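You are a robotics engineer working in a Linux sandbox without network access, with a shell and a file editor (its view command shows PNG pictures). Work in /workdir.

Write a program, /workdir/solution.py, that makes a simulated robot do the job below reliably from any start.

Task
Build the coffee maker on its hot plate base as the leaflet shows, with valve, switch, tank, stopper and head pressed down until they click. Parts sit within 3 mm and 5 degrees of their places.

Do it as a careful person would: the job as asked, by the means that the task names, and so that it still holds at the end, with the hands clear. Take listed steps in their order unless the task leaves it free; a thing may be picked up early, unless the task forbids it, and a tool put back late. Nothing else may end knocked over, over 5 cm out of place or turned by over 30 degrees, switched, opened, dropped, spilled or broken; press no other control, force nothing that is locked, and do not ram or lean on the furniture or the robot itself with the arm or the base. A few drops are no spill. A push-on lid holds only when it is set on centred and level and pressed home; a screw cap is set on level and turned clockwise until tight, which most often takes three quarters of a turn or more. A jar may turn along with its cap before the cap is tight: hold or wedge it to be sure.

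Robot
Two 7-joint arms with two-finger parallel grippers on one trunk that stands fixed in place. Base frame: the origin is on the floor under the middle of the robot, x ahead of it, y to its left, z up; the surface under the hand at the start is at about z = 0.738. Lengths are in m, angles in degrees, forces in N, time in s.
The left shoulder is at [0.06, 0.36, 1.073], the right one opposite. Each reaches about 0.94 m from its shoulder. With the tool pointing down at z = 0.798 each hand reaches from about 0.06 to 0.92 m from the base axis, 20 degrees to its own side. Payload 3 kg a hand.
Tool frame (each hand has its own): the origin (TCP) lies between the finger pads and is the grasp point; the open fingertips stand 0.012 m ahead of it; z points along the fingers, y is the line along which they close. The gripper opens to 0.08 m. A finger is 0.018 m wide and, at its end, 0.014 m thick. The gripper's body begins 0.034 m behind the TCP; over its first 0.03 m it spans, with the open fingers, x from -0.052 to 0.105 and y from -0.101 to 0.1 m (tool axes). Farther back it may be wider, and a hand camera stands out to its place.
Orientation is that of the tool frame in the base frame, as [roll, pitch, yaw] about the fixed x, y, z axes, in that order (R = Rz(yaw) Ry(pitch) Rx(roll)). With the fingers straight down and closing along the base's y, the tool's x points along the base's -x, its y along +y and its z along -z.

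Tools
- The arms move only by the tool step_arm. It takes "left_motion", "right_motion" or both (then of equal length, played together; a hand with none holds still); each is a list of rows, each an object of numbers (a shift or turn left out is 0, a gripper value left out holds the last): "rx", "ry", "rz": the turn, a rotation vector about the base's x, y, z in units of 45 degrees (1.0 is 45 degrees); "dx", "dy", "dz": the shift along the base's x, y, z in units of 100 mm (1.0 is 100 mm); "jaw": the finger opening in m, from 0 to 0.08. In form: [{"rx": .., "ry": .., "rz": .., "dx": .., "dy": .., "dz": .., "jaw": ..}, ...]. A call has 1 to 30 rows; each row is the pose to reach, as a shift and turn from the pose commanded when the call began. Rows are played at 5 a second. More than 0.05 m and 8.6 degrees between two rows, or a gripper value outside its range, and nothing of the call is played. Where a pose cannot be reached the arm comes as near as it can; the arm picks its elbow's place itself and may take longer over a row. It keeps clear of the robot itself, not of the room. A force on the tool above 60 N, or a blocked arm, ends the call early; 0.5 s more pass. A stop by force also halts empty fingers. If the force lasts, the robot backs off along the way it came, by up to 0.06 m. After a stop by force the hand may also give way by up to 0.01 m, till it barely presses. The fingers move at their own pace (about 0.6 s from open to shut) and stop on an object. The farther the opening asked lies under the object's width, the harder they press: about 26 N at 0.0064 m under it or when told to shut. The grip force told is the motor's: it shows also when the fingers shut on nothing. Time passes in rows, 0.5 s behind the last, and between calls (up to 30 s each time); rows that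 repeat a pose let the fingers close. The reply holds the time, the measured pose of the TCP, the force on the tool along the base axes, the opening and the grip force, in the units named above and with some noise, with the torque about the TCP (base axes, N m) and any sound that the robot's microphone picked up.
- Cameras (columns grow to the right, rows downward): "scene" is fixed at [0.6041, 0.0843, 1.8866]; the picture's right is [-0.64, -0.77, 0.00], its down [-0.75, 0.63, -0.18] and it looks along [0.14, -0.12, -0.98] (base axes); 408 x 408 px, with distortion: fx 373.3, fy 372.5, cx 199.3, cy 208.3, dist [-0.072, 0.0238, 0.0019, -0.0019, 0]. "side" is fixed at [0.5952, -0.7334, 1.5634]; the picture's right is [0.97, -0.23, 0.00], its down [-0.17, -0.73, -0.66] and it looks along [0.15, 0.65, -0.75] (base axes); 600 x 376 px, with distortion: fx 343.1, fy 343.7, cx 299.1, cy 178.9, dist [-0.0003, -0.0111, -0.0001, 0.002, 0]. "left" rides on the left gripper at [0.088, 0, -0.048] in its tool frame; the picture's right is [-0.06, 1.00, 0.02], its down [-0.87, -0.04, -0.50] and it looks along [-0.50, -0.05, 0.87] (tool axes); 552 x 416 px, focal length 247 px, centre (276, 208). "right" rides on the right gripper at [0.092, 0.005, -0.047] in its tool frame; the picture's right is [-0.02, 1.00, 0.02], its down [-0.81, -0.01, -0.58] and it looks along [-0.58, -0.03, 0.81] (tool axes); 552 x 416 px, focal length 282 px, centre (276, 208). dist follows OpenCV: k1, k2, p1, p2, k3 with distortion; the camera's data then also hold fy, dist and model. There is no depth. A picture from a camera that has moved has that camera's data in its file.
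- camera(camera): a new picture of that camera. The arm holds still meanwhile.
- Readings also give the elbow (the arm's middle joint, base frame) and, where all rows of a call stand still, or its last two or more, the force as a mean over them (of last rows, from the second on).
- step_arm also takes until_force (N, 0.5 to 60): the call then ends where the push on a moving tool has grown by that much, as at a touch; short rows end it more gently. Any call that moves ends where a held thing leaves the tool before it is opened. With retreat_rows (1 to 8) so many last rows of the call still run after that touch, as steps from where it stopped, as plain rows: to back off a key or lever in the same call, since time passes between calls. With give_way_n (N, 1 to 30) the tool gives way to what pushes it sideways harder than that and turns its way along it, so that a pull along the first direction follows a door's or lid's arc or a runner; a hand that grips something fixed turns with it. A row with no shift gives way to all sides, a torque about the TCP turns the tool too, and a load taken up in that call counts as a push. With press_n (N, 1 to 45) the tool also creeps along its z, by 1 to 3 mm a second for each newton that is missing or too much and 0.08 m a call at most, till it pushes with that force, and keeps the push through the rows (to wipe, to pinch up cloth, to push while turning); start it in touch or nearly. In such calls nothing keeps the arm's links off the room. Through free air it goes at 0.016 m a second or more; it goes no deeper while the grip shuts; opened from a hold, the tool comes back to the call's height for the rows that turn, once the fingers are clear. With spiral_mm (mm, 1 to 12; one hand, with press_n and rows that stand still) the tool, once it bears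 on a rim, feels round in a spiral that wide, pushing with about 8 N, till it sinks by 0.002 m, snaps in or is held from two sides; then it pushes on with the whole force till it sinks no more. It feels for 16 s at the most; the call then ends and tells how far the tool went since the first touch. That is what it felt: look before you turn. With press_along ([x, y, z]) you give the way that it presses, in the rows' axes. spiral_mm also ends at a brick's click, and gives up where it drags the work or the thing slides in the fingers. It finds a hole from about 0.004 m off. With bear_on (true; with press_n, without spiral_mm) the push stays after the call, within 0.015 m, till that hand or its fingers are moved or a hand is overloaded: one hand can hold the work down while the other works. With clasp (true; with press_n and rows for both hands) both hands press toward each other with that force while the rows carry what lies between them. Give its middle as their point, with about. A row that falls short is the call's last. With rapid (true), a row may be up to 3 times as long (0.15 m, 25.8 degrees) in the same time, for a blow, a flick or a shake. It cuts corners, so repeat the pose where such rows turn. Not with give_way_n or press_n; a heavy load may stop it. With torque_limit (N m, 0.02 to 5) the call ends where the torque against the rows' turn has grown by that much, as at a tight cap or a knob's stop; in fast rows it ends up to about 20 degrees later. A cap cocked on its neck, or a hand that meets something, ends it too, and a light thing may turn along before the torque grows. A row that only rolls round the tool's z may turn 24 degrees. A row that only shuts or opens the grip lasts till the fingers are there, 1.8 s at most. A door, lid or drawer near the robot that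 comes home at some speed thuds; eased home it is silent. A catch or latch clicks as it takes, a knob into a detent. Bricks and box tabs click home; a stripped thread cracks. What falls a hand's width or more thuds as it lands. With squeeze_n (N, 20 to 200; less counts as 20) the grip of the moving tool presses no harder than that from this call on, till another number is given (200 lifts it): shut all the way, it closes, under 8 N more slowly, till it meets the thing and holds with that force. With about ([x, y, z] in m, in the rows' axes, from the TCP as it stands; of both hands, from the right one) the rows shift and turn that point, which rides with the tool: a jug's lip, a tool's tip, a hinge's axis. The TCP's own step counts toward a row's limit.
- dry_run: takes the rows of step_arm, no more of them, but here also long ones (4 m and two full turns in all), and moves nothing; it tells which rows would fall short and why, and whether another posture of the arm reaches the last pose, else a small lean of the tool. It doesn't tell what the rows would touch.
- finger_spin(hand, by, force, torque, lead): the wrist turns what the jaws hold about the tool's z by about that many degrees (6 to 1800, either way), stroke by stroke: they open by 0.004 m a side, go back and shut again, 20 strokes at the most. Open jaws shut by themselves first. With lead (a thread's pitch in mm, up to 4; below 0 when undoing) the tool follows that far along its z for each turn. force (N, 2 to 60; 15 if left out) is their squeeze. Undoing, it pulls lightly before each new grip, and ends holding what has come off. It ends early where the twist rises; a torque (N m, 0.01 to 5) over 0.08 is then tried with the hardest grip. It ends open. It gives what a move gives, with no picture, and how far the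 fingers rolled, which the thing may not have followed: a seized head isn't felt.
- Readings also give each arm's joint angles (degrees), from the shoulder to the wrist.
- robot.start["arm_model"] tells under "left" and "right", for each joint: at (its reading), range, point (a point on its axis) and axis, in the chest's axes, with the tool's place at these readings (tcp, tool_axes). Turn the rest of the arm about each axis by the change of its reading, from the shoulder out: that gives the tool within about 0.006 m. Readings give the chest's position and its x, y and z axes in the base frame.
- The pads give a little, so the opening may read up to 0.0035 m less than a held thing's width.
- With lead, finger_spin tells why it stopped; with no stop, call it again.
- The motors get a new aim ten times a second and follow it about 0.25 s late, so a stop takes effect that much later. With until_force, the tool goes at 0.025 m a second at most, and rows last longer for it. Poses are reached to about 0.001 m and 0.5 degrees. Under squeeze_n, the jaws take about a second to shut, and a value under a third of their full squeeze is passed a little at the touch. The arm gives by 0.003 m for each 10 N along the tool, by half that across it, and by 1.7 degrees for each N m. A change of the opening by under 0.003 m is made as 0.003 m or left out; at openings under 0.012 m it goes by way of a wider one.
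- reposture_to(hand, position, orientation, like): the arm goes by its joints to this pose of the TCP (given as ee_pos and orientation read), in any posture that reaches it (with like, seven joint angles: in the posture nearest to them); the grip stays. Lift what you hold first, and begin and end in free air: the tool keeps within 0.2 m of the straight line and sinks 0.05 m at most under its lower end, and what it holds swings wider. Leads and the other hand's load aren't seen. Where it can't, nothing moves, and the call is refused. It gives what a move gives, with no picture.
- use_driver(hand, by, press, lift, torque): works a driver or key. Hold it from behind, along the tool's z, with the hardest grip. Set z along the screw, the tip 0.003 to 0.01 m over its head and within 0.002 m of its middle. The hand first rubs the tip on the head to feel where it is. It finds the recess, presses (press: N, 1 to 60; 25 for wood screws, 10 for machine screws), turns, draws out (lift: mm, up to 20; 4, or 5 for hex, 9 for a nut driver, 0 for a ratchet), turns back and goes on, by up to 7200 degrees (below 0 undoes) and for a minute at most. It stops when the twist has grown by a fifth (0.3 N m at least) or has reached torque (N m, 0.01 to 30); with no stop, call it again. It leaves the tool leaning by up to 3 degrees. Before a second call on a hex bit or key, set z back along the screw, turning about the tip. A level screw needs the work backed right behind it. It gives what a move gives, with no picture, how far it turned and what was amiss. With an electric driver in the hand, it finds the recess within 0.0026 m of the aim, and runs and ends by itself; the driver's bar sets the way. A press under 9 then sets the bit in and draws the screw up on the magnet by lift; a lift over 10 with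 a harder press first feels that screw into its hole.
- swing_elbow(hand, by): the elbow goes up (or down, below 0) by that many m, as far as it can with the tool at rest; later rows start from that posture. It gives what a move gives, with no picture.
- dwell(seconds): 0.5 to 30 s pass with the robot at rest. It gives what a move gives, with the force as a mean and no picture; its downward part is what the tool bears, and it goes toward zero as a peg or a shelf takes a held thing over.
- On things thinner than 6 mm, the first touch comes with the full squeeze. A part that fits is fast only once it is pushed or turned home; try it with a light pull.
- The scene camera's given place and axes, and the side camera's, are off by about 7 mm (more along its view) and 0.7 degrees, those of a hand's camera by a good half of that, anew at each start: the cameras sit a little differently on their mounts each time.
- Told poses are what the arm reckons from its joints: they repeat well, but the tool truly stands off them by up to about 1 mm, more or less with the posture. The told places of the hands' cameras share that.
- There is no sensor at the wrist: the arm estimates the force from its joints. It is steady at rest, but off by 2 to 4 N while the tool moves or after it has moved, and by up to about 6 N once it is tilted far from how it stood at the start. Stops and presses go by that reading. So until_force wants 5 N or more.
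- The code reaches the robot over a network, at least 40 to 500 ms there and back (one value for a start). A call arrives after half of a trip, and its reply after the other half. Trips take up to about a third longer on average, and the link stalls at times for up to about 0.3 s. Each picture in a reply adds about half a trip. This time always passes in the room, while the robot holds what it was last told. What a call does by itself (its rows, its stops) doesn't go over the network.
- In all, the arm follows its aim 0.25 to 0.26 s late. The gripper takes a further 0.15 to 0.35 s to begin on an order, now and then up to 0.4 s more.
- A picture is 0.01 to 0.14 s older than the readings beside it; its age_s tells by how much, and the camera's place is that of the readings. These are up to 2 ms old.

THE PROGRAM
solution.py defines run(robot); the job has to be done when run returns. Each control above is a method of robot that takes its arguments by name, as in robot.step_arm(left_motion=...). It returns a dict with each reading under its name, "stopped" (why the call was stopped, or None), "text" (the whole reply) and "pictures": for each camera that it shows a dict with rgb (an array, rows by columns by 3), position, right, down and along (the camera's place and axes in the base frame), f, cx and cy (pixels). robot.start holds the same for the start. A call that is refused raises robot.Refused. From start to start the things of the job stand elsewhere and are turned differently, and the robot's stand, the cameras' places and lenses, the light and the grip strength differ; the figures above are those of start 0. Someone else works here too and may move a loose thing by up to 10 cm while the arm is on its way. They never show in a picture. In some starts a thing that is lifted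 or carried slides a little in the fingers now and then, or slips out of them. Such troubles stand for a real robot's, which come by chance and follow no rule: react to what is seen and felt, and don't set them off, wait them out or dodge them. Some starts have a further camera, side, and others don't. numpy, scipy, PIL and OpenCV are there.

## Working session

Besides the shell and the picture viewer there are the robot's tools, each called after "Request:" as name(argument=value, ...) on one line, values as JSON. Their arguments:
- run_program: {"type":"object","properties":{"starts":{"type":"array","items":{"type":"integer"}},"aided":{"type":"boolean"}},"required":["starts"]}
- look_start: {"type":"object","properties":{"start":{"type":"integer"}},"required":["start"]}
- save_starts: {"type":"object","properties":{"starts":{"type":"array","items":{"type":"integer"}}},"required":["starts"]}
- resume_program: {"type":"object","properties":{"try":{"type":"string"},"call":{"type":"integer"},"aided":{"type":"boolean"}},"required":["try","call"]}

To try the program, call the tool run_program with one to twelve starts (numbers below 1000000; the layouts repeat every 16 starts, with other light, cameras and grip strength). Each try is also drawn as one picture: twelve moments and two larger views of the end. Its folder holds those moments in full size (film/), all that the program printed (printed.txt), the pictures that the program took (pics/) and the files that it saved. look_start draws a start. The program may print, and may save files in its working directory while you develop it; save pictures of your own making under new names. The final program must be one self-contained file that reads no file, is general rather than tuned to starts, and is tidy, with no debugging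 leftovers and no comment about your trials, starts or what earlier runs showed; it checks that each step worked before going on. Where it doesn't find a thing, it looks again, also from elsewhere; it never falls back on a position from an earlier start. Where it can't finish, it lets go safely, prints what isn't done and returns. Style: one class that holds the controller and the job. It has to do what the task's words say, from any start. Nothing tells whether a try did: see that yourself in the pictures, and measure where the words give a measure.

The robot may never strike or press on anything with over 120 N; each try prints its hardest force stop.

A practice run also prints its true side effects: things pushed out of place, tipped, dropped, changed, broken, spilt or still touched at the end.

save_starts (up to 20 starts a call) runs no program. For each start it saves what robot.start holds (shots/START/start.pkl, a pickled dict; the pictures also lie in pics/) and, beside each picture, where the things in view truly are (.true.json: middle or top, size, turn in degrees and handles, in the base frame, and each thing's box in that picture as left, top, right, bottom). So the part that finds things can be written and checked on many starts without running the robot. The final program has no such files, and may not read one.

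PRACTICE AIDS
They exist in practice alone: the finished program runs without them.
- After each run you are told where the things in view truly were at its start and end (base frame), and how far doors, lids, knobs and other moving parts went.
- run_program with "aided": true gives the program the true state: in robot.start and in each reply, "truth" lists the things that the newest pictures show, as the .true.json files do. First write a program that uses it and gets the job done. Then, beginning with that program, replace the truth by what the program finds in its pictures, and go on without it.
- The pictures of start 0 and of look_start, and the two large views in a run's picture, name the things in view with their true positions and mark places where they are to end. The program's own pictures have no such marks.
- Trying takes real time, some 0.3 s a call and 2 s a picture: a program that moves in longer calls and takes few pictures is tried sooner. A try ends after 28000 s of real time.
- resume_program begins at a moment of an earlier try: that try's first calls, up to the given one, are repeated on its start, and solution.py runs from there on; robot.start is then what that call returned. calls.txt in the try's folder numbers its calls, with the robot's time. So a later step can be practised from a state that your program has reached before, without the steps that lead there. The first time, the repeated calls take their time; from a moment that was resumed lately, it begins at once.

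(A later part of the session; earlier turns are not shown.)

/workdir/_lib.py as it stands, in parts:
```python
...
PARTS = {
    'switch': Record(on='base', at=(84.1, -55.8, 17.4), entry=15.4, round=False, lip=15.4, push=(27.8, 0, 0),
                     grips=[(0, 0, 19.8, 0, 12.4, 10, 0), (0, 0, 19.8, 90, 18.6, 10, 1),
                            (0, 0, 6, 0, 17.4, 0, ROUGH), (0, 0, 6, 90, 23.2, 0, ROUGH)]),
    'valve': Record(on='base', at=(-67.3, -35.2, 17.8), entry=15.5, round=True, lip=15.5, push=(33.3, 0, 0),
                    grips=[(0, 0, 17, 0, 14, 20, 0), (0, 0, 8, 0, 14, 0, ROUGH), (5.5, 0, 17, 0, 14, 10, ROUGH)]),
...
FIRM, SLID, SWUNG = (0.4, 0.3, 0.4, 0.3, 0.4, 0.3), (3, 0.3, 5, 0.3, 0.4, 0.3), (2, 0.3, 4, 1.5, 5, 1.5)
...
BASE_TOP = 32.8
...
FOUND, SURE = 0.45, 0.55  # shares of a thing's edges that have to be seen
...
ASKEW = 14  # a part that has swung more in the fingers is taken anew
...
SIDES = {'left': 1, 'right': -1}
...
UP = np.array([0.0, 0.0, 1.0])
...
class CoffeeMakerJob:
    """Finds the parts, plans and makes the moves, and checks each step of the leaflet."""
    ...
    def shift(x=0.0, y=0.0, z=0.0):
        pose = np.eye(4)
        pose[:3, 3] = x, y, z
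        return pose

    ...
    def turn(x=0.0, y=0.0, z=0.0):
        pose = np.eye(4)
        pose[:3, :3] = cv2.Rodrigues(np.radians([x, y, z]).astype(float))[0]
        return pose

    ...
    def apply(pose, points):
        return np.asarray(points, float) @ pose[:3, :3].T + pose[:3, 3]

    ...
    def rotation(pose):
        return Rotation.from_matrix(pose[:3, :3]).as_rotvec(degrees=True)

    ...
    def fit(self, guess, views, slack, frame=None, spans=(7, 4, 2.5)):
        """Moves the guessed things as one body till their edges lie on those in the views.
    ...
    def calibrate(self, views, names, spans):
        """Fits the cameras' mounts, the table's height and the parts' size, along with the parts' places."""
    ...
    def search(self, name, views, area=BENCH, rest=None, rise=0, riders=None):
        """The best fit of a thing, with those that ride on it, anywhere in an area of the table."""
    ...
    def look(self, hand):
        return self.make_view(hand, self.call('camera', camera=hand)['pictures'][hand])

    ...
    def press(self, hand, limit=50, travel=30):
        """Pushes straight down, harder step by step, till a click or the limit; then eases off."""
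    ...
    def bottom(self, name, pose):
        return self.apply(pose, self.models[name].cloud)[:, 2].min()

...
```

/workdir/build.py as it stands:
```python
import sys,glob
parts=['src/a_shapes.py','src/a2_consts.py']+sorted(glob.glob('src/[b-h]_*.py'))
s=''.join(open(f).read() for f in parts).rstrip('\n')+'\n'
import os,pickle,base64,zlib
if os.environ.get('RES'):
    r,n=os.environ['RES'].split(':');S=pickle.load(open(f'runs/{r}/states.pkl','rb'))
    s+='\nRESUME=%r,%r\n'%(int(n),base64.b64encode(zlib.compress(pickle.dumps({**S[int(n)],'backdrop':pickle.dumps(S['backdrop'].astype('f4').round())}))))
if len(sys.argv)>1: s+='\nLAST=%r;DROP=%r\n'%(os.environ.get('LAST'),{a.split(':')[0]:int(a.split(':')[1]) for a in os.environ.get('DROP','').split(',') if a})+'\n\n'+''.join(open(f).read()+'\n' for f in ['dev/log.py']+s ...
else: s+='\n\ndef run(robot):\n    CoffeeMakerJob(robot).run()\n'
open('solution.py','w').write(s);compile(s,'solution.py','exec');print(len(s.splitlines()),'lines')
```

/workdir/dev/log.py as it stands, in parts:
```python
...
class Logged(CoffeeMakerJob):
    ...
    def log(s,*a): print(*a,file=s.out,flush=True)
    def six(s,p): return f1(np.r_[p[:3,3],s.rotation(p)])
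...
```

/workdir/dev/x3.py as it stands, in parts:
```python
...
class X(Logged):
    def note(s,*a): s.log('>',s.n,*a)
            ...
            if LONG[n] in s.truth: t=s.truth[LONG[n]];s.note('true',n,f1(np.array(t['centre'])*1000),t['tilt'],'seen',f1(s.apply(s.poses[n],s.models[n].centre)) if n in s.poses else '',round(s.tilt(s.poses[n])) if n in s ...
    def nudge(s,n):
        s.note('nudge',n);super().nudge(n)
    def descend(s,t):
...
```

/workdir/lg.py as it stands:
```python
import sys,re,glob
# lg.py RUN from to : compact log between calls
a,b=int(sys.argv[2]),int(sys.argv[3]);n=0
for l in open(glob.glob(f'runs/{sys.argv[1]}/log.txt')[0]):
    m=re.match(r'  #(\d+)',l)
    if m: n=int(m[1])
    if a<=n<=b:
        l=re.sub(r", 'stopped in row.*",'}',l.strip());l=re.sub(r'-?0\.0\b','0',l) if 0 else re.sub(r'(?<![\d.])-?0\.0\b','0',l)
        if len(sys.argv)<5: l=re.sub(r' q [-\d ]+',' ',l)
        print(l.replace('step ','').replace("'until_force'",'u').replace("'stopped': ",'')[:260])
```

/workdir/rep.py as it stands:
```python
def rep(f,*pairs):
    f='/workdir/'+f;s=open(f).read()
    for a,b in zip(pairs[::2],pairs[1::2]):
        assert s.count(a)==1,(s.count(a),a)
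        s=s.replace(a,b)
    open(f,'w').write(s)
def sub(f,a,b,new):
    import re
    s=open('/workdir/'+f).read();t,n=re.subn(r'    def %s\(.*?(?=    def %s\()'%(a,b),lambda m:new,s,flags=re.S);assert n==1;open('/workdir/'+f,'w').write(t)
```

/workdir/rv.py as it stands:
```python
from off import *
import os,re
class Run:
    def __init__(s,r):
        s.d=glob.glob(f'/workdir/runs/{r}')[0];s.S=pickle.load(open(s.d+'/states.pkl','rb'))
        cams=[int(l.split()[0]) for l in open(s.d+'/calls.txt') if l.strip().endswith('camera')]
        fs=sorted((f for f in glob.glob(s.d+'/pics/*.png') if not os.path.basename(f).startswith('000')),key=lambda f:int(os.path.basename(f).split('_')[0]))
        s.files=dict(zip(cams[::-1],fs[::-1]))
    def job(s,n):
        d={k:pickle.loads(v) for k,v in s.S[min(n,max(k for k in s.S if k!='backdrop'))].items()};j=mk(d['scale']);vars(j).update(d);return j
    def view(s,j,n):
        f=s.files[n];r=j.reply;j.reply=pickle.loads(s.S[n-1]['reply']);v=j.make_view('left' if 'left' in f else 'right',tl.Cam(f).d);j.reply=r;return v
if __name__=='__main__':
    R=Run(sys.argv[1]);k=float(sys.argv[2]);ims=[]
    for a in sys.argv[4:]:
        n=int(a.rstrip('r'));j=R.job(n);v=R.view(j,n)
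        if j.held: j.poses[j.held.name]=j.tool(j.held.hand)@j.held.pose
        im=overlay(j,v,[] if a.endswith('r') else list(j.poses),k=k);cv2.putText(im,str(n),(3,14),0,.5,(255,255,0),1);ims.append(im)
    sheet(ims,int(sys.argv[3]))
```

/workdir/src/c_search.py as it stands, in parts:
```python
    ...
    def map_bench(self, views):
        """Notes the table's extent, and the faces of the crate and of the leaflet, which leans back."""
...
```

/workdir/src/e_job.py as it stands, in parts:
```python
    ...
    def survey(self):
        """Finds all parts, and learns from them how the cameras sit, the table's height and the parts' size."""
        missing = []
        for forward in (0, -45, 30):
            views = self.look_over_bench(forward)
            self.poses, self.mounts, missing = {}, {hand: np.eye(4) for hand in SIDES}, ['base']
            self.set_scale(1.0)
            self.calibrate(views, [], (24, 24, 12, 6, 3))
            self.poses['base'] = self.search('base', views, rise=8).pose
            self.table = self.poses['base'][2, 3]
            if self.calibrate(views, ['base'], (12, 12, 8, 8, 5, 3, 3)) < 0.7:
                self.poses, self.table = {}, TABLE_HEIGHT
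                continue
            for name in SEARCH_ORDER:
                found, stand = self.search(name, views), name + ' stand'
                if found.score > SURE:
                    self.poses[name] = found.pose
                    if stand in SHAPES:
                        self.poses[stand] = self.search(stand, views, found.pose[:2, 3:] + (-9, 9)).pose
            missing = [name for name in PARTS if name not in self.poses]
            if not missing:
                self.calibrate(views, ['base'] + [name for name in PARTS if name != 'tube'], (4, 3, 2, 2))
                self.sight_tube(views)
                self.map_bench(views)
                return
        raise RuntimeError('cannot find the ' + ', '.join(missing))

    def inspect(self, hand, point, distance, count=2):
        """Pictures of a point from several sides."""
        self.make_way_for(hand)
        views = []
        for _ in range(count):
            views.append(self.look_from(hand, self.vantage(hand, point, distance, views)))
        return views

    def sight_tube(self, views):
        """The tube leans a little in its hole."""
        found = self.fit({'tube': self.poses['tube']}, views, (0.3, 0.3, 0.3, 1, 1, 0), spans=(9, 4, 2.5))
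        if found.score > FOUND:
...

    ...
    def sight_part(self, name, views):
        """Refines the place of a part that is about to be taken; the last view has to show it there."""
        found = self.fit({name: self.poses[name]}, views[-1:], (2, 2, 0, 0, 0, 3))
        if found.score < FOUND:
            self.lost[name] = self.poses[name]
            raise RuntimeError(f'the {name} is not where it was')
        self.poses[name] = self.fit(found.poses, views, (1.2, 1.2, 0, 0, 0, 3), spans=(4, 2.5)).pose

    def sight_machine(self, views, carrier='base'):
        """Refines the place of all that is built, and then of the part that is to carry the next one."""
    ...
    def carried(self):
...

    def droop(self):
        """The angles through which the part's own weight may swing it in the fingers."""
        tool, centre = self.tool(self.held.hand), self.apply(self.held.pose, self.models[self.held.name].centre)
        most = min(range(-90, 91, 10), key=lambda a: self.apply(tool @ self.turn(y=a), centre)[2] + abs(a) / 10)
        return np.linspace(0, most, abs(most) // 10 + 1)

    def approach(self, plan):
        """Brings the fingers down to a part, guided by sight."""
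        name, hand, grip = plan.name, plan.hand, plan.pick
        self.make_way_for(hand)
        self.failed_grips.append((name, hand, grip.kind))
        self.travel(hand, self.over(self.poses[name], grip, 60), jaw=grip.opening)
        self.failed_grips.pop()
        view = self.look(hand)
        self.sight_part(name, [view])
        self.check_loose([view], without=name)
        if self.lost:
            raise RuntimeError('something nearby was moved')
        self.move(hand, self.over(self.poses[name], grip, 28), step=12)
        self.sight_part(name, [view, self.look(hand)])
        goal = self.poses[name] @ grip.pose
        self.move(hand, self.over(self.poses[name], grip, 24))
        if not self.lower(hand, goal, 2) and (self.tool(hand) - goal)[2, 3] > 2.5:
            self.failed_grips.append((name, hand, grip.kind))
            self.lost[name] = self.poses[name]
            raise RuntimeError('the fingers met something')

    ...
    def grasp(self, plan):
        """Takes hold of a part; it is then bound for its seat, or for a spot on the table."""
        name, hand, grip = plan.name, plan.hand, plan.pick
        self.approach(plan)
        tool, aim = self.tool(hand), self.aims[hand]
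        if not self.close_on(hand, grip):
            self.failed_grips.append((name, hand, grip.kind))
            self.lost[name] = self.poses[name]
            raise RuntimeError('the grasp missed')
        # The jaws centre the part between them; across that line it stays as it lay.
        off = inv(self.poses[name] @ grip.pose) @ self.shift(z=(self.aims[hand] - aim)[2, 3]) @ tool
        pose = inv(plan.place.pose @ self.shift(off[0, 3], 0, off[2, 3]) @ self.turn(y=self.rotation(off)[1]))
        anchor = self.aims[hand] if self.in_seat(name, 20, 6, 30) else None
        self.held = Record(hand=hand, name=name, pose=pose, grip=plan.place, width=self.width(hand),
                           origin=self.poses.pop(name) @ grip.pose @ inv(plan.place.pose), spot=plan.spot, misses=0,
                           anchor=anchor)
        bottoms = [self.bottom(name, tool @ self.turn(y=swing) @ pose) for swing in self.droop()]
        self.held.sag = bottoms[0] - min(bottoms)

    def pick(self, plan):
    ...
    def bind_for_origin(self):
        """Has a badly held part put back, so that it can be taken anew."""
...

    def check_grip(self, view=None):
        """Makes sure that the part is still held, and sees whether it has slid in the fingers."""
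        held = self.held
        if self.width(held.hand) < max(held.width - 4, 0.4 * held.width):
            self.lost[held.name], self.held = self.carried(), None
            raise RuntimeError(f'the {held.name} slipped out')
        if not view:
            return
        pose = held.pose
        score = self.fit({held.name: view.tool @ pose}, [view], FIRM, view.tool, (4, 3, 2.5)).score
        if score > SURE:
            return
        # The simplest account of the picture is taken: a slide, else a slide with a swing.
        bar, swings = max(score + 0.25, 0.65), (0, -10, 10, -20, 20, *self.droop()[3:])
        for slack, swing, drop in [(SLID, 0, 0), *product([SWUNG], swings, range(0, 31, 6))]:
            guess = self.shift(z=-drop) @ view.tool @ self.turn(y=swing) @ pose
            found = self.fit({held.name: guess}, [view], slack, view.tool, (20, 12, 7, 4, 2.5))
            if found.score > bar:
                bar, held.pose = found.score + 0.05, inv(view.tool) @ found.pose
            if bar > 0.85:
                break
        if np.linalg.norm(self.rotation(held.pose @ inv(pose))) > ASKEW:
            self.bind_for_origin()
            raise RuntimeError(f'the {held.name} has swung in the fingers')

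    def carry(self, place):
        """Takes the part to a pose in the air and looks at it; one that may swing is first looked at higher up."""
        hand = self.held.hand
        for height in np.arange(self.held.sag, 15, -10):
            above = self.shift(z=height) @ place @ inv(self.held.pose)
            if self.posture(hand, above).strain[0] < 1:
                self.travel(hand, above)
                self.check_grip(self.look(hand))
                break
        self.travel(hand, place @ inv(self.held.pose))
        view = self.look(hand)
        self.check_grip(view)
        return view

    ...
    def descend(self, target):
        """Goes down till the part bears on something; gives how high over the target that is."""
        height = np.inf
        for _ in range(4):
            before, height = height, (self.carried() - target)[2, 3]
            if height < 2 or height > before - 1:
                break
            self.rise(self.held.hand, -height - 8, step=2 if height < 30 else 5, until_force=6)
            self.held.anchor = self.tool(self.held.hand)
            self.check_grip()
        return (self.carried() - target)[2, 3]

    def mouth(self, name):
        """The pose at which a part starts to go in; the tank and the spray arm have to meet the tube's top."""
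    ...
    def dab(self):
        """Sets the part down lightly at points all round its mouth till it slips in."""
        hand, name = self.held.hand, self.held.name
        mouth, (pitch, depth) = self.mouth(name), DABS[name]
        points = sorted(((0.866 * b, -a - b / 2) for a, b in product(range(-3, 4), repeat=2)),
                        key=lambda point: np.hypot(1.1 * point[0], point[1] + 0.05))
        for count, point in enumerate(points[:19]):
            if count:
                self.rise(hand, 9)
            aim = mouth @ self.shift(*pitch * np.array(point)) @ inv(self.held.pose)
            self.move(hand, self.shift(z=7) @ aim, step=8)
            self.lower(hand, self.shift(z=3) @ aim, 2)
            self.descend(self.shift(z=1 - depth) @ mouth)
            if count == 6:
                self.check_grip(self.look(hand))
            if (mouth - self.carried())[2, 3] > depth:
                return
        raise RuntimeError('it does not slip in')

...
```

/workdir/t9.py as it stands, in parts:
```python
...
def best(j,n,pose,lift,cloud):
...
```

View /workdir/pics/m.png

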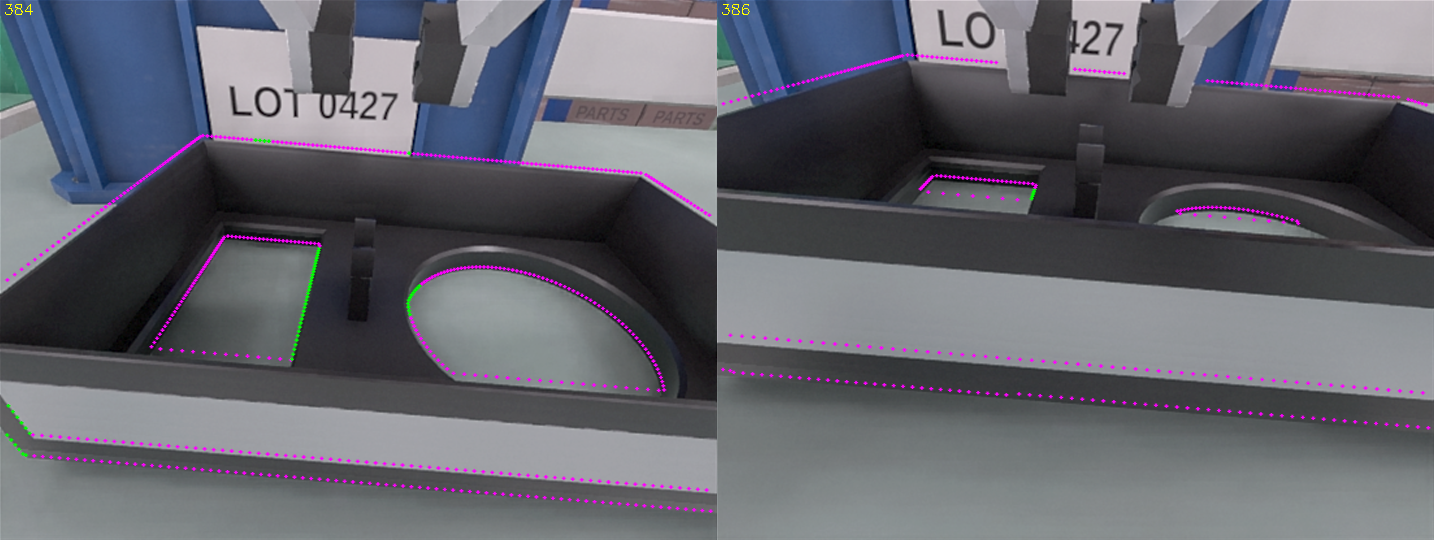

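```bash
cd /workdir && export OMP_NUM_THREADS=1; python3 - <<'E'
from rv import *
R=Run('049_start172')
for n in (376,384,386,395,397):
    j=R.job(n-1);v=R.view(j,n);p=j.poses['head']
    for sl,sp in (((2,2,0,0,0,3),(7,4,2.5)),((2,2,1.5,0,0,3),(7,4,2.5)),((2,2,1.5,0,0,3),(12,7,4,2.5)),((2,2,1.5,1,1,3),(12,7,4,2.5))):
        f=j.fit({'head':p},[v],sl,spans=sp);print(n,sl,len(sp),round(f.score,2),(f.pose-p)[:3,3].round(1),j.rotation(f.pose@inv(p)).round(1))
E
for s in 172 175; do grep -E "^>|check_grip switch (0\.[6-9]|1)" runs/049_start$s/log.txt | sed -n 2,22p | cut -c1-120 | grep switch; done
```

```text
376 (2, 2, 0, 0, 0, 3) 3 0.37 [ 0.6 -0.2 -0. ] [-0.  0.  0.]
376 (2, 2, 1.5, 0, 0, 3) 3 0.93 [ 2.1  1.7 -2.3] [-0.  0. -0.]
376 (2, 2, 1.5, 0, 0, 3) 4 0.93 [ 2.1  1.7 -2.3] [-0.  0. -0.]
376 (2, 2, 1.5, 1, 1, 3) 4 0.93 [ 1.9  1.6 -2.2] [-0.1  0.2 -0.1]
384 (2, 2, 0, 0, 0, 3) 3 0.73 [ 0.  0. -0.] [-0.  0. -0.]
384 (2, 2, 1.5, 0, 0, 3) 3 0.93 [ 0.3  0.3 -1.5] [-0.  0. -0.]
384 (2, 2, 1.5, 0, 0, 3) 4 0.93 [ 0.3  0.3 -1.5] [-0.  0. -0.]
384 (2, 2, 1.5, 1, 1, 3) 4 0.93 [ 0.3  0.2 -1.5] [-0.1  0.  -0.1]
386 (2, 2, 0, 0, 0, 3) 3 0.36 [-1.1 -0.  -0. ] [-0. -0. -0.]
386 (2, 2, 1.5, 0, 0, 3) 3 0.94 [ 0.3  0.1 -1.8] [0. 0. 0.]
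386 (2, 2, 1.5, 0, 0, 3) 4 0.94 [ 0.3  0.1 -1.8] [0. 0. 0.]
386 (2, 2, 1.5, 1, 1, 3) 4 0.93 [ 0.2  0.1 -1.8] [0.1 0.1 0.1]
395 (2, 2, 0, 0, 0, 3) 3 0.52 [-0.5 -0.1 -0. ] [ 0.  0. -0.]
395 (2, 2, 1.5, 0, 0, 3) 3 0.92 [ 0.   0.3 -1.7] [-0.  0. -0.]
395 (2, 2, 1.5, 0, 0, 3) 4 0.92 [ 0.   0.3 -1.7] [-0.  0. -0.]
395 (2, 2, 1.5, 1, 1, 3) 4 0.92 [ 0.   0.3 -1.7] [-0.1  0.  -0.1]
397 (2, 2, 0, 0, 0, 3) 3 0.37 [-0.8 -0.1 -0. ] [-0. -0. -0.]
397 (2, 2, 1.5, 0, 0, 3) 3 0.93 [ 0.7  0.  -1.9] [0. 0. 0.]
397 (2, 2, 1.5, 0, 0, 3) 4 0.93 [ 0.7  0.  -1.9] [0. 0. 0.]
397 (2, 2, 1.5, 1, 1, 3) 4 0.93 [ 0.5  0.  -1.9] [0.  0.1 0.1]
> 32 pick switch left 8 [0.5 0.0 32.8 0.0 10.0 0.0] 
    check_grip switch 0.88 85 [0.1 -0.0 0.1 -0.0 -0.0 0.0]
    check_grip switch 0.81 54 [0.1 0.0 0.2 -0.0 0.0 0.0]
    check_grip switch 0.73 52 [-2.8 0.0 2.8 -0.0 0.0 0.0]
    check_grip switch 0.74 52 [-2.4 -0.0 2.4 -0.2 0.2 0.1]
    check_grip switch 0.74 52 [-2.0 -0.0 -3.0 -0.1 0.4 0.1]
    check_grip switch 0.73 51 [-1.5 -0.0 -8.4 0.0 0.6 0.1]
    check_grip switch 0.73 53 [-1.9 -0.0 2.3 -0.4 9.3 -0.4]
    check_grip switch 0.73 51 [-2.1 -0.0 -3.4 -0.0 9.3 0.0]
    check_grip switch 0.73 52 [-2.2 -0.0 -9.0 -0.0 9.1 0.1]
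    check_grip switch 0.72 52 [-2.7 -0.0 2.5 -0.2 -9.1 0.1]
    check_grip switch 0.74 52 [-1.6 -0.0 -2.5 -0.1 -8.8 0.1]
    check_grip switch 0.93 28 [-2.7 -0.0 -1.8 0.4 -6.5 0.1]
> 47 TROUBLE switch the switch has swung in the fingers
    check_grip switch 0.85 48 [0.5 0.1 2.1 -0.9 -6.2 -0.1]
> 57 pick switch left 8 [0.5 0.0 32.8 0.0 10.0 0.0] 
> 72 TROUBLE switch the grasp missed
> 79 true switch [603.0 4.0 743.0] 82 seen [603.2 4.3 744.3] 83
> 79 pick switch right 22 [-2.8 0.0 32.4 -103.2 0.0 147.4] to [590.0 10.0 734.2 2.8 7.7 -39.9]
    check_grip switch 0.95 42 [-0.0 0.0 0.2 -0.0 0.0 0.0]
    check_grip switch 1.00 43 [0.2 0.0 0.6 0.0 0.2 -0.0]
> 32 pick switch right 10 [0.5 0.0 31.8 0.0 10.0 0.0] 
    check_grip switch 1.00 79 [-0.1 0.0 -0.0 0.0 -0.0 0.0]
    check_grip switch 1.00 50 [-0.0 0.0 0.0 0.0 0.0 0.0]
    check_grip switch 0.96 23 [-3.0 -0.1 -3.3 0.5 -5.8 0.3]
> 47 TROUBLE switch the switch has swung in the fingers
    check_grip switch 0.86 81 [2.0 0.0 -8.3 -0.7 21.7 0.0]
> 50 TROUBLE switch the switch has swung in the fingers
    check_grip switch 0.86 81 [0.1 0.0 -0.1 -0.0 0.1 0.0]
> 65 true switch [618.0 -118.0 754.0] 0 seen [618.4 -117.1 754.0] 0
> 65 pick switch right 9 [0.5 0.0 31.8 0.0 10.0 0.0] 
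    check_grip switch 1.00 80 [-0.1 -0.0 -0.1 0.0 -0.1 -0.0]
    check_grip switch 1.00 53 [-0.1 -0.0 0.0 0.0 0.0 0.0]
    check_grip switch 0.95 21 [-3.2 -0.1 -3.0 0.5 -6.3 0.2]
> 80 TROUBLE switch the switch has swung in the fingers
    check_grip switch 0.86 81 [1.9 0.0 -8.5 -0.5 21.9 0.0]
> 83 TROUBLE switch the switch has swung in the fingers
    check_grip switch 0.85 84 [0.1 0.0 -0.1 -0.0 0.1 0.0]
> 98 true switch [617.0 -114.0 754.0] 0 seen [617.7 -113.7 754.0] 0
> 98 pick switch right 9 [0.5 0.0 31.8 0.0 10.0 0.0] 
    check_grip switch 1.00 80 [-0.2 0.1 -0.1 -0.1 -0.1 0.0]
    check_grip switch 1.00 52 [-0.1 0.2 -0.0 -0.1 0.0 0.0]
```

```bash
cd /workdir && export OMP_NUM_THREADS=1; for s in 172 175; do python3 lg.py 049_start$s 45 47 | head -9 | cut -c1-100; done; python3 crop.py 049_start175 380 3 45:switch 47:switch 47:switch:r; cp pics/m.png pics/m1.png; python3 crop.py 049_start172 380 3 45:switch 47:switch 47:switch:r; python3 -c "
import cv2,numpy as np
cv2.imwrite('pics/m.png',np.vstack([cv2.imread('pics/m1.png'),cv2.imread('pics/m.png')]))"; cat crop.py
```

```text
#45 cam left
check_grip switch 0.81 54 [0.1 0 0.2 0 0 0]
sight_machine base 0.74 356 [-0.1 -0.3 0 0 0 -0.1]
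#46 l 6 [-0.4 0.4 -18.0] {u: 8} -> [672.6 -53.2 811.6] F [-0.6 -0.6 2.4] w11.9 g55 
#47 cam left
check_grip switch 0.50 49 [0.1 0 0.1 0 -0.1 0]
check_grip switch 0.73 52 [-2.8 0 2.8 0 0 0]
check_grip switch 0.74 52 [-2.4 0 2.4 -0.2 0.2 0.1]
check_grip switch 0.74 52 [-2.0 0 -3.0 -0.1 0.4 0.1]
#45 cam right
check_grip switch 1.00 50 [0 0 0 0 0 0]
sight_machine base 0.97 387 [-0.6 -0.3 0 0 0 0]
#46 r 6 [-0.4 0.5 -18.0] {u: 8} -> [718.0 -132.6 815.4] F [-0.3 -1.5 1.2] w11.5 g43 
#47 cam right
check_grip switch 0.53 50 [-0.1 0 0 0 0 0]
check_grip switch 0.54 49 [-1.7 0 1.1 0 0 0]
check_grip switch 0.52 47 [-1.4 0 0.7 -0.1 1.2 0.1]
check_grip switch 0.53 50 [-1.1 0 -4.6 -0.1 0.9 0]
from rv import *
# crop.py RUN size cols n:name[:r] ...
R=Run(sys.argv[1]);ims=[]
for a in sys.argv[4:]:
    n,name,*raw=a.split(':');n=int(n);j=R.job(n);v=R.view(j,n)
    if j.held: j.poses[j.held.name]=v.tool@j.held.pose if v.camera==j.held.hand else j.tool(j.held.hand)@j.held.pose
    im=overlay(j,v,[] if raw else [name],crop=name,size=int(sys.argv[2]));cv2.putText(im,a,(3,14),0,.5,(255,255,0),1);ims.append(im)
sheet(ims,int(sys.argv[3]))
```

View /workdir/pics/m.png

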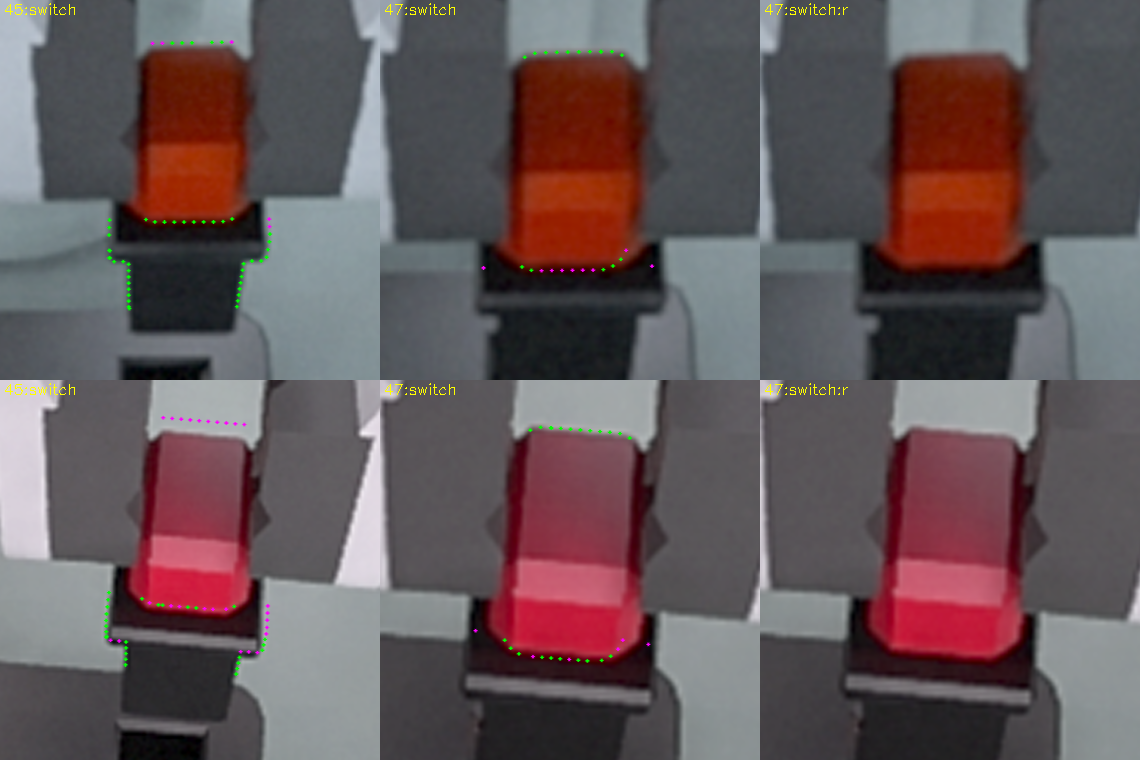

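```bash
cd /workdir && export OMP_NUM_THREADS=1; python3 - <<'E'
from rep import *
s=open('src/e_job.py').read()
a=s.index('    def droop(self)');b=s.index('    def approach(self')
s=s[:a]+'''    def droop(self, name, tool, pose):
        """The angles through which a part's weight may swing it in the fingers, and how much lower it then reaches."""
        centre = self.apply(pose, self.models[name].centre)
        most = min(range(-90, 91, 10), key=lambda a: self.apply(tool @ self.turn(y=a), centre)[2] + abs(a) / 10)
        swings = np.linspace(0, most, abs(most) // 10 + 1)
        bottoms = [self.bottom(name, tool @ self.turn(y=swing) @ pose) for swing in swings]
        return swings, bottoms[0] - min(bottoms)

'''+s[b:]
a=s.index('        pose = held.pose\n        score = self.fit');b=s.index('    def carry(self')
s=s[:a]+'''        pose = held.pose
        still = self.fit({held.name: view.tool @ pose}, [view], FIRM, view.tool, (4, 3, 2.5))
        if still.score > SURE:
            return
        # The simplest account of the picture is taken: a slide, else a slide with a swing.
        bar, swings = max(still.score + 0.25, 0.65), (0, -10, 10, -20, 20, *held.swings[3:])
        for slack, swing, drop in [(SLID, 0, 0), *product([SWUNG], swings, range(0, 31, 6))]:
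            guess = self.shift(z=-drop) @ view.tool @ self.turn(y=swing) @ inv(held.grip.pose)
            found = self.fit({held.name: guess}, [view], slack, view.tool, (20, 12, 7, 4, 2.5))
            if found.score > bar and found.score * found.count > 1.3 * still.score * still.count:
                bar, held.pose = found.score + 0.05, inv(view.tool) @ found.pose
            if bar > 0.85:
                break
        if np.linalg.norm(self.rotation(held.pose @ inv(pose))) > ASKEW:
            self.bind_for_origin()
            raise RuntimeError(f'the {held.name} has swung in the fingers')

'''+s[b:]
open('src/e_job.py','w').write(s)
rep('src/e_job.py','''                           anchor=anchor)
        bottoms = [self.bottom(name, tool @ self.turn(y=swing) @ pose) for swing in self.droop()]
        self.held.sag = bottoms[0] - min(bottoms)
''','''                           anchor=anchor, swings=swings, sag=sag)
''','''        self.held = Record(hand=hand''','''        swings, sag = self.droop(name, tool, pose)
        self.held = Record(hand=hand''',
'''            view = self.look(hand)
            self.check_grip(view)
            self.sight_machine([view], PARTS[name].on)
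        if name == 'valve':''','''            self.check_grip()
            view = self.look(hand)
            self.sight_machine([view], PARTS[name].on)
        if name == 'valve':''',
'''        found = self.fit({name: self.poses[name]}, views[-1:], (2, 2, 0, 0, 0, 3))
        if found.score < FOUND:
''','''        found, freed = (self.fit({name: self.poses[name]}, views[-1:], (2, 2, height, 0, 0, 3)) for height in (0, 1.5))
        if freed.score > found.score + 0.15:
            found = freed
        if found.score < FOUND:
''')
E
for s in 162 169; do awk '/pick valve/{p=1} /review valve/{print;exit} p' runs/049_start$s/log.txt | grep -E "down|^>|bring|sight_machine" | sed 's/-0\.0/0/g;s/ 0\.0/ 0/g;s/^ *//' | cut -c1-90 | awk 'NR<12||/^>|bring|sight/{print;next}{l=$0} END{print l}'; done
```

```text
> 61 pick valve left 10 [0.0 0 28.2 0 5.0 0] 
sight_machine base 0.93 377 [0.6 1.0 0 0 0 0]
sight_machine base 0.91 313 [0.0 -0.1 0 0 0 -0.2]
bring valve 1.00 46 [0 0.3 0 0 0 0]
down [-0.4 -0.3 13.0 0 0 0] true [-0.6 0.4 13.2 0 0]
down [-0.1 -0.5 13.0 0 0.1 0] true [-0.6 0.4 13.2 0 0]
down [-0.5 -0.1 13.0 0 0.1 0] true [0.2 -0.2 13.2 0 0]
down [-0.3 -0.7 12.9 0 0.1 0] true [1.0 -0.8 13.2 0 0]
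down [-1.2 -0.5 13.5 0 0.1 0] true [-1.2 -0.5 13.2 0 0]
down [-0.4 -0.1 13.0 0 0.1 0] true [0.2 -0.2 13.2 0 0]
down [-1.0 0.1 13.5 0 0.1 0] true [-0.6 0.4 13.2 0 0]
> 173 TROUBLE valve it does not slip in
sight_machine base 0.92 381 [-0.7 -0.3 0 0 0 0.2]
sight_machine base 0.90 313 [0.1 -0.1 0 0 0 -0.2]
bring valve 0.98 45 [0 0.3 0 0 0 0]
sight_machine base 0.91 830 [-1.0 -0.7 0 0 0 0.4]
> 200 review valve [-0.4 -0.1 4.1 0.3 -0.3 -0.4] true [0.2 -0.2 4.2 0 0] False
down [-0.1 0 10.4 0.2 -0.1 0] true [0.2 -0.2 11.2 0 0]
> 84 pick valve right 15 [0.0 0 30.1 5.2 -19.5 29.7] 
sight_machine base 0.52 397 [-1.1 -0.6 0 0 0 0.1]
sight_machine base 0.38 300 [0.3 0 0 0 0 -0.1]
bring valve 0.71 66 [0.5 -0.2 0 0 0 0]
down [0.3 -0.6 14.8 0.1 0.1 0] true [1.0 3.5 15.1 0 0]
down [0.8 -2.1 14.6 0.1 0.1 0] true [0.7 2.5 15.1 0 0]
down [0.6 0 14.6 0.1 0.1 0] true [1.2 4.4 15.1 0 0]
down [0.8 -1.5 14.7 0.1 0.1 0] true [0.7 2.5 15.1 0 0]
down [-0.1 -2.3 14.3 0.1 0.1 0] true [-0.5 1.8 14.1 1.0 0]
down [1.3 -0.3 14.7 0.1 0.1 0] true [1.2 4.4 15.1 0 0]
down [-0.3 -0.4 14.8 0.1 0.1 0] true [0 3.7 15.1 1.0 0]
> 196 TROUBLE valve it does not slip in
sight_machine base 0.39 394 [-0.5 -0.2 0 0 0 0.2]
sight_machine base 0.36 302 [0.7 0 0 0 0 -0.2]
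bring valve 0.69 68 [-0.3 0.1 0 0 0 0]
sight_machine base 0.87 852 [-0.4 0 0 0 0 0.4]
> 257 review valve [-0.4 0.3 -0.8 0.1 0 -0.3] true [-0.1 -0.4 0.1 1.0 0] True
down [-0.2 -2.9 1.5 0.2 0 0] true [-0.1 -0.4 2.1 2.0 0]
```

```bash
cd /workdir && export OMP_NUM_THREADS=1; python3 lg.py 049_start169 55 100 | grep -E "sight_m|^>|#9[5-9]" | cut -c1-110; python3 lg.py 049_start162 78 86 | cut -c1-110;  python3 lg.py 049_start162 183 197 | grep -v over | cut -c1-110
```

```text
sight_machine base 0.83 327 [0.5 0.5 0 0 0 0.2]
sight_machine base 0.67 292 [0 0.2 0 0 0 -0.1]
sight_machine base 0.98 740 [-0.5 -0.1 0 0 0 -0.1]
> 84 review switch [0.4 0 -0.1 -0.1 -0.3 -0.3] true [-0.2 0 0 0 0] True
> 84 pick valve right 15 [0 0 30.1 5.2 -19.5 29.7]
#95 r 3 [0 0 0] {'squeeze_n': 200} -> [575.1 289.6 771.3] F [0.1 -1.6 0.3] w12.8 g49 
#96 r 8 [0 0 60.0]  -> [574.5 290.3 831.2] F [-0.9 -1.0 -0.1] w12.8 g48 
#97 cam right
#98 r 12 [27.2 -117.6 -0.6]  -> [602.4 172.3 831.0] F [-1.7 -0.6 0.6] w12.8 g49 
#99 cam right
sight_machine base 0.52 397 [-1.1 -0.6 0 0 0 0.1]
#78 cam left
check_grip valve 1.00 46 [0 0 -0.1 0 0 0]
sight_machine base 0.91 313 [0 -0.1 0 0 0 -0.2]
bring valve 1.00 46 [0 0.3 0 0 0 0]
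#79 l 3 [-0.2 0 -5.0]  -> [632.2 43.6 799.7] F [-0.4 0.9 1.1] w12.9 g33 
#80 l 3 [0 0 -2.0] {u: 8} -> [632.5 43.8 797.2] F [0.5 -0.7 -0.4] w12.9 g34 
#81 l 3 [-0.2 -0.3 -1.3] {u: 8} -> [631.6 43.2 796.6] F [0.1 0.2 -0.6] w12.9 g33 
over [-1.3 -1.1 18.2 0 0.1 0] true [-1.2 -0.5 18.2 0 0]
#82 l 10 [0 0 -13.5] {u: 6} -> [632.8 42.9 791.4] F [0.2 -1.6 -0.7] w12.9 g33 {'TOUCH'}
down [-0.4 -0.3 13.0 0 0 0] true [-0.6 0.4 13.2 0 0]
#83 l 3 [0 0 9.0]  -> [631.5 43.0 800.4] F [0.8 -2.7 -0.7] w12.9 g33 
#84 l 3 [-0.6 -0.3 -0.3]  -> [631.5 43.0 800.3] F [0.7 -2.7 -0.8] w12.9 g33 
#85 l 3 [0 0 -2.0] {u: 8} -> [631.3 43.0 797.8] F [0 -0.6 -0.6] w12.9 g33 
#86 l 3 [0 -0.2 -1.8] {u: 8} -> [631.4 42.8 796.8] F [-1.0 -0.5 0.3] w12.9 g33 
over [-1.1 -1.5 18.4 0 0.1 0] true [-1.0 -1.9 18.2 0 0]
#183 l 13 [0 0 -18.9] {u: 6} -> [632.1 42.8 788.8] F [-0.4 0.4 0.7] w12.9 g34 {'TOUCH'}
down [-0.1 0 10.4 0.2 -0.1 0] true [0.2 -0.2 11.2 0 0]
#184 l 7 [-0.6 0.4 -5.0]  -> [632.0 43.1 788.8] F [1.0 -0.3 8.2] w12.9 g33 
#185 l 7 [-0.5 0.3 -5.0]  -> [632.0 42.9 784.4] F [1.1 -1.6 8.9] w12.9 g34 
#186 l 7 [-0.5 0.1 -5.0]  -> [631.9 42.9 783.8] F [-0.7 -1.3 16.9] w12.9 g33 
#187 l 7 [-0.7 0.2 -5.0]  -> [631.8 43.0 783.2] F [-2.6 1.5 25.1] w12.9 g33 
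#188 l 7 [-0.9 0.5 -5.0]  -> [632.3 43.0 781.9] F [-4.1 1.5 32.5] w12.9 g33 
#189 l 7 [-1.1 0.5 -5.0]  -> [631.8 43.0 779.0] F [-3.6 1.4 36.1] w12.9 g33 
#190 l 7 [-1.0 0.5 -5.0]  -> [631.8 43.0 779.0] F [-5.8 1.7 45.7] w12.9 g32 
#191 l 6 [-1.0 0.3 -2.3]  -> [631.8 43.0 778.9] F [-3.6 1.6 48.5] w12.9 g33 
#192 l 8 [6.3 -2.7 27.1]  -> [631.8 43.0 779.1] F [1.7 -2.4 0.3] w12.9 g33 
#193 cam left
check_grip valve 0.10 10 [0 0 0.1 0 0 0]
check_grip valve 0.92 12 [-0.3 -0.1 -2.7 0 0 0]
#194 l 3 [0 0 1.4]  -> [630.9 43.1 779.2] F [-0.6 -1.4 -2.1] w12.9 g33 
#195 l 3 [0 0 0]  -> [630.9 43.2 780.3] F [-0.8 -1.7 -0.4] w23.1 g0 
#196 l 8 [0 0 50.0]  -> [630.4 43.1 830.6] F [-1.5 -0.8 -1.4] w23.1 g0 
#197 l 5 [-17.2 2.8 57.1]  -> [614.0 46.0 887.5] F [-1.2 0.1 0.7] w79.9 g0 
```

```bash
cd /workdir && export OMP_NUM_THREADS=1; python3 - <<'E'
from rv import *
R=Run('049_start169')
for n in (99,101):
    j=R.job(98);j.held.sag=0;v=R.view(j,n);g={k:j.poses[k] for k in ('base','switch')};p=g['base']
    for sl,sp in (((1.5,1.5,0,0,0,1),(7,4,2.5)),((1.5,1.5,1.5,0,0,1),(7,4,2.5)),((1.5,1.5,0,0,0,1),(14,7,4,2.5)),((1.5,1.5,1.5,0,0,1),(14,7,4,2.5)),((2,2,1.5,1,1,3),(14,7,4,2.5))):
        f=j.fit(g,[v],sl,spans=sp);print(n,sl,len(sp),round(f.score,2),(inv(p)@f.pose)[:3,3].round(1),j.rotation(f.pose@inv(p)).round(1))
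print([np.r_[m[:3,3],j.rotation(m)] for m in j.mounts.values()],j.table,j.scale)
E
grep -c . runs/049_start169/log.txt; sed -n '/cam/!p' runs/049_start169/log.txt | grep -E "search|survey" | head -16 | cut -c1-60
```

```text
99 (1.5, 1.5, 0, 0, 0, 1) 3 0.52 [-1.1 -0.6 -0. ] [-0.   0.   0.1]
99 (1.5, 1.5, 1.5, 0, 0, 1) 3 0.87 [-1.5 -0.8 -1.1] [-0.   0.   0.2]
99 (1.5, 1.5, 0, 0, 0, 1) 4 0.52 [-1.1 -0.6 -0. ] [-0.   0.   0.1]
99 (1.5, 1.5, 1.5, 0, 0, 1) 4 0.87 [-1.5 -0.8 -1.1] [-0.   0.   0.2]
99 (2, 2, 1.5, 1, 1, 3) 4 0.85 [-1.7 -1.3 -1.2] [-0.1  0.3  0.1]
101 (1.5, 1.5, 0, 0, 0, 1) 3 0.39 [-0.6 -0.6 -0. ] [ 0.  0. -0.]
101 (1.5, 1.5, 1.5, 0, 0, 1) 3 0.81 [-1.6  0.2 -1.4] [-0.   0.  -0.2]
101 (1.5, 1.5, 0, 0, 0, 1) 4 0.38 [-0.6 -0.6 -0. ] [ 0.  0. -0.]
101 (1.5, 1.5, 1.5, 0, 0, 1) 4 0.81 [-1.6  0.2 -1.4] [-0.   0.  -0.2]
101 (2, 2, 1.5, 1, 1, 3) 4 0.84 [-1.8  0.1 -1.5] [-0.2  0.2 -0.2]
[array([ 0.45,  2.33, -2.76,  0.15, -0.34,  0.16]), array([ 2.56, -0.09,  1.64,  0.39, -0.44,  0.12])] 738.1791958045387 0.9640611190908722
1051
    search base 0.45 2100 [651.7 117.7 732.4 -0.0 -0.0 -75.0
    search cover 0.86 671 [598.2 468.5 737.9 0.0 0.0 88.1]
    search tank 0.93 982 [689.0 292.8 737.9 0.0 -0.0 -95.4]
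    search stopper 0.89 625 [710.0 -159.0 737.9 -0.0 -0.0 -0
    search cone 0.87 376 [781.2 -246.1 737.9 -0.0 0.0 0.0]
    search mesh 0.89 1049 [666.5 -272.7 737.9 0.0 -0.0 111.8
    search tube 0.74 501 [858.2 139.8 740.7 -0.0 0.0 0.0]
    search tube stand 0.82 739 [858.3 139.8 737.9 -0.0 0.0 -
    search valve 0.75 338 [579.4 289.8 740.7 0.0 -0.0 0.0]
    search valve stand 0.74 629 [579.2 289.9 737.9 -0.0 0.0 
    search switch 0.93 679 [730.2 5.5 737.9 0.0 -0.0 -82.9]
    search arm 0.72 514 [608.8 -121.2 737.9 0.0 0.0 -83.5]
    search head 0.98 884 [832.3 497.0 737.9 -0.0 -0.0 -84.2]
    search jug 0.85 887 [780.7 -80.3 737.9 -0.0 0.0 -67.4]
> 32 survey scale 0.964/0.972 table 738.2/736
```

```bash
cd /workdir && export OMP_NUM_THREADS=1; cat > t37.py <<'E'
from rv import *
E=[]
for d in sorted(sum([glob.glob(f'runs/{p}*') for p in sys.argv[1:]],[])):
    R=Run(d[5:]);L=open(d+'/log.txt').read().splitlines()
    l=next(x for x in L if ' survey ' in x);n0=int(l.split()[1]);s0,s1,t0,t1=map(float,re.findall(r'[\d.]+',l)[1:])
    if ' pick switch' not in next(x for x in L if ' pick ' in x) or ' to ' in next(x for x in L if ' pick ' in x): continue
    i=[k for k,x in enumerate(L) if 'sight_machine' in x][:2]
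    close=sorted({int(re.search(r'#(\d+)',next(x for x in L[k::-1] if ' cam ' in x))[1]) for k in i})
    j=R.job(n0);vs=[R.view(j,c) for c in sorted(R.files) if c<=n0][-12:]
    for c in close: k=R.job(c-1);vs.append(R.view(k,c))
    del j.poses['switch']
    names=['base']+[n for n in PARTS if n not in('tube','switch')]
    j.calibrate(vs+vs[12:],names,(6,4,3,2))
    print(d[14:],'scale%% %.1f -> %.1f'%(100*(s0/s1-1),100*(j.scale/s1-1)),'table %.1f -> %.1f'%(t0-t1,j.table-t1));E.append((t0-t1,j.table-t1))
print(np.mean(E,0),np.std(E,0))
E
timeout 570 python3 t37.py 049 036 045 042 044
```

```text
145 scale% 0.1 -> 0.1 table 0.1 -> -0.1
146 scale% 0.0 -> 0.1 table -0.1 -> 1.0
150 scale% -0.2 -> -0.2 table -0.4 -> -0.5
152 scale% -0.2 -> -0.0 table 1.5 -> 0.6
154 scale% -0.2 -> -0.1 table 0.8 -> 0.5
209 scale% 0.2 -> 0.1 table -0.9 -> 0.2
210 scale% 0.1 -> 0.1 table -0.3 -> 0.0
161 scale% 0.3 -> 0.2 table -0.7 -> -0.4
166 scale% -0.2 -> -0.2 table -0.7 -> -0.8
162 scale% 0.0 -> 0.0 table 0.3 -> 0.1
165 scale% -0.3 -> -0.2 table 0.9 -> 0.5
171 scale% -0.1 -> -0.1 table 0.5 -> 0.3
172 scale% -0.7 -> -0.6 table 0.8 -> 0.2
173 scale% 0.1 -> 0.1 table 0.9 -> 1.1
175 scale% -0.2 -> -0.2 table 0.6 -> 0.4
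[0.22 0.2 ] [0.69 0.52]
```

```bash
cd /workdir && export OMP_NUM_THREADS=1; python3 - <<'E'
from rep import *
rep('src/e_job.py','''                self.calibrate(views, ['base'] + [name for name in PARTS if name != 'tube'], (4, 3, 2, 2))
                self.sight_tube(views)
                self.map_bench(views)
                return
        raise RuntimeError('cannot find the ' + ', '.join(missing))
''','''                self.refine_survey(views)
                return
        raise RuntimeError('cannot find the ' + ', '.join(missing))

    def refine_survey(self, views):
        """Fits all parts together, at last along with close views of the base, which tell heights best."""
        names = ['base'] + [name for name in PARTS if name != 'tube']
        self.calibrate(views, names, (4, 3, 2))
        self.map_bench(views)
        top = self.apply(self.poses['base'], UP * BASE_TOP)
        close = [view for hand in SIDES for view in self.inspect(hand, top, 125)]
        self.calibrate(views + 3 * close, names, (6, 4, 3, 2))
        self.sight_tube(views)
''',
'''            self.descend(self.shift(z=1 - depth) @ mouth)
''','''            self.descend(self.shift(z=1 - depth) @ mouth)
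            if name == 'valve' and 1 < (mouth - self.carried())[2, 3] <= depth:
                self.press(hand, limit=18, travel=depth)
''',
'''        """Sets the part down lightly at points all round its mouth till it slips in."""''',
'''        """Sets the part down lightly all round its mouth till it slips in; a valve is pushed over the chamfer."""''')
rep('dev/x3.py','''    def nudge(s,n):
        s.note('nudge',n);super().nudge(n)''','''    def sight_machine(s,views,*a):
        super().sight_machine(views,*a)
        if len(s.built)<4: f=CoffeeMakerJob.fit(s,{'base':s.poses['base']},views,(1.5,1.5,3,0,0,1));s.log('    zfree',views[0].camera,'%.2f'%f.score,s.six(inv(s.poses['base'])@f.pose))
    def nudge(s,n):
        s.note('nudge',n);return super().nudge(n)''')
E
grep -n "def map_bench" -A32 src/c_search.py; LAST=valve python3 build.py dev/x3.py
```

```text
153:    def map_bench(self, views):
154-        """Notes the table's extent, and the faces of the crate and of the leaflet, which leans back."""
155-        walls = [np.zeros((1, 3))]
156-        for colour, lean, top in (('paper', 0.55, 265), ('navy', 0, 135)):
157-            first = self.patch(views, colour, BACK_OF_BENCH, 7).argmax(1)
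158-            foot = CELL * np.c_[first, np.arange(len(first))][first > 0] + np.min(BACK_OF_BENCH, axis=1)
159-            walls += [np.insert(foot + (lean * z, 0), 2, self.table + z, axis=1) for z in range(0, top, 8)]
160-        self.backdrop = np.vstack(walls)
161-        bare = cv2.erode(np.uint8(self.patch(views, 'table', BENCH, 3)), np.ones((17, 17)))
162-        used = [self.apply(pose, self.models[name].cloud[::9])[:, :2] for name, pose in self.poses.items()]
163-        self.room = ConvexHull(np.vstack(used + [CELL * np.argwhere(bare.T) + np.min(BENCH, axis=1)])).equations
164-
1907 lines
```

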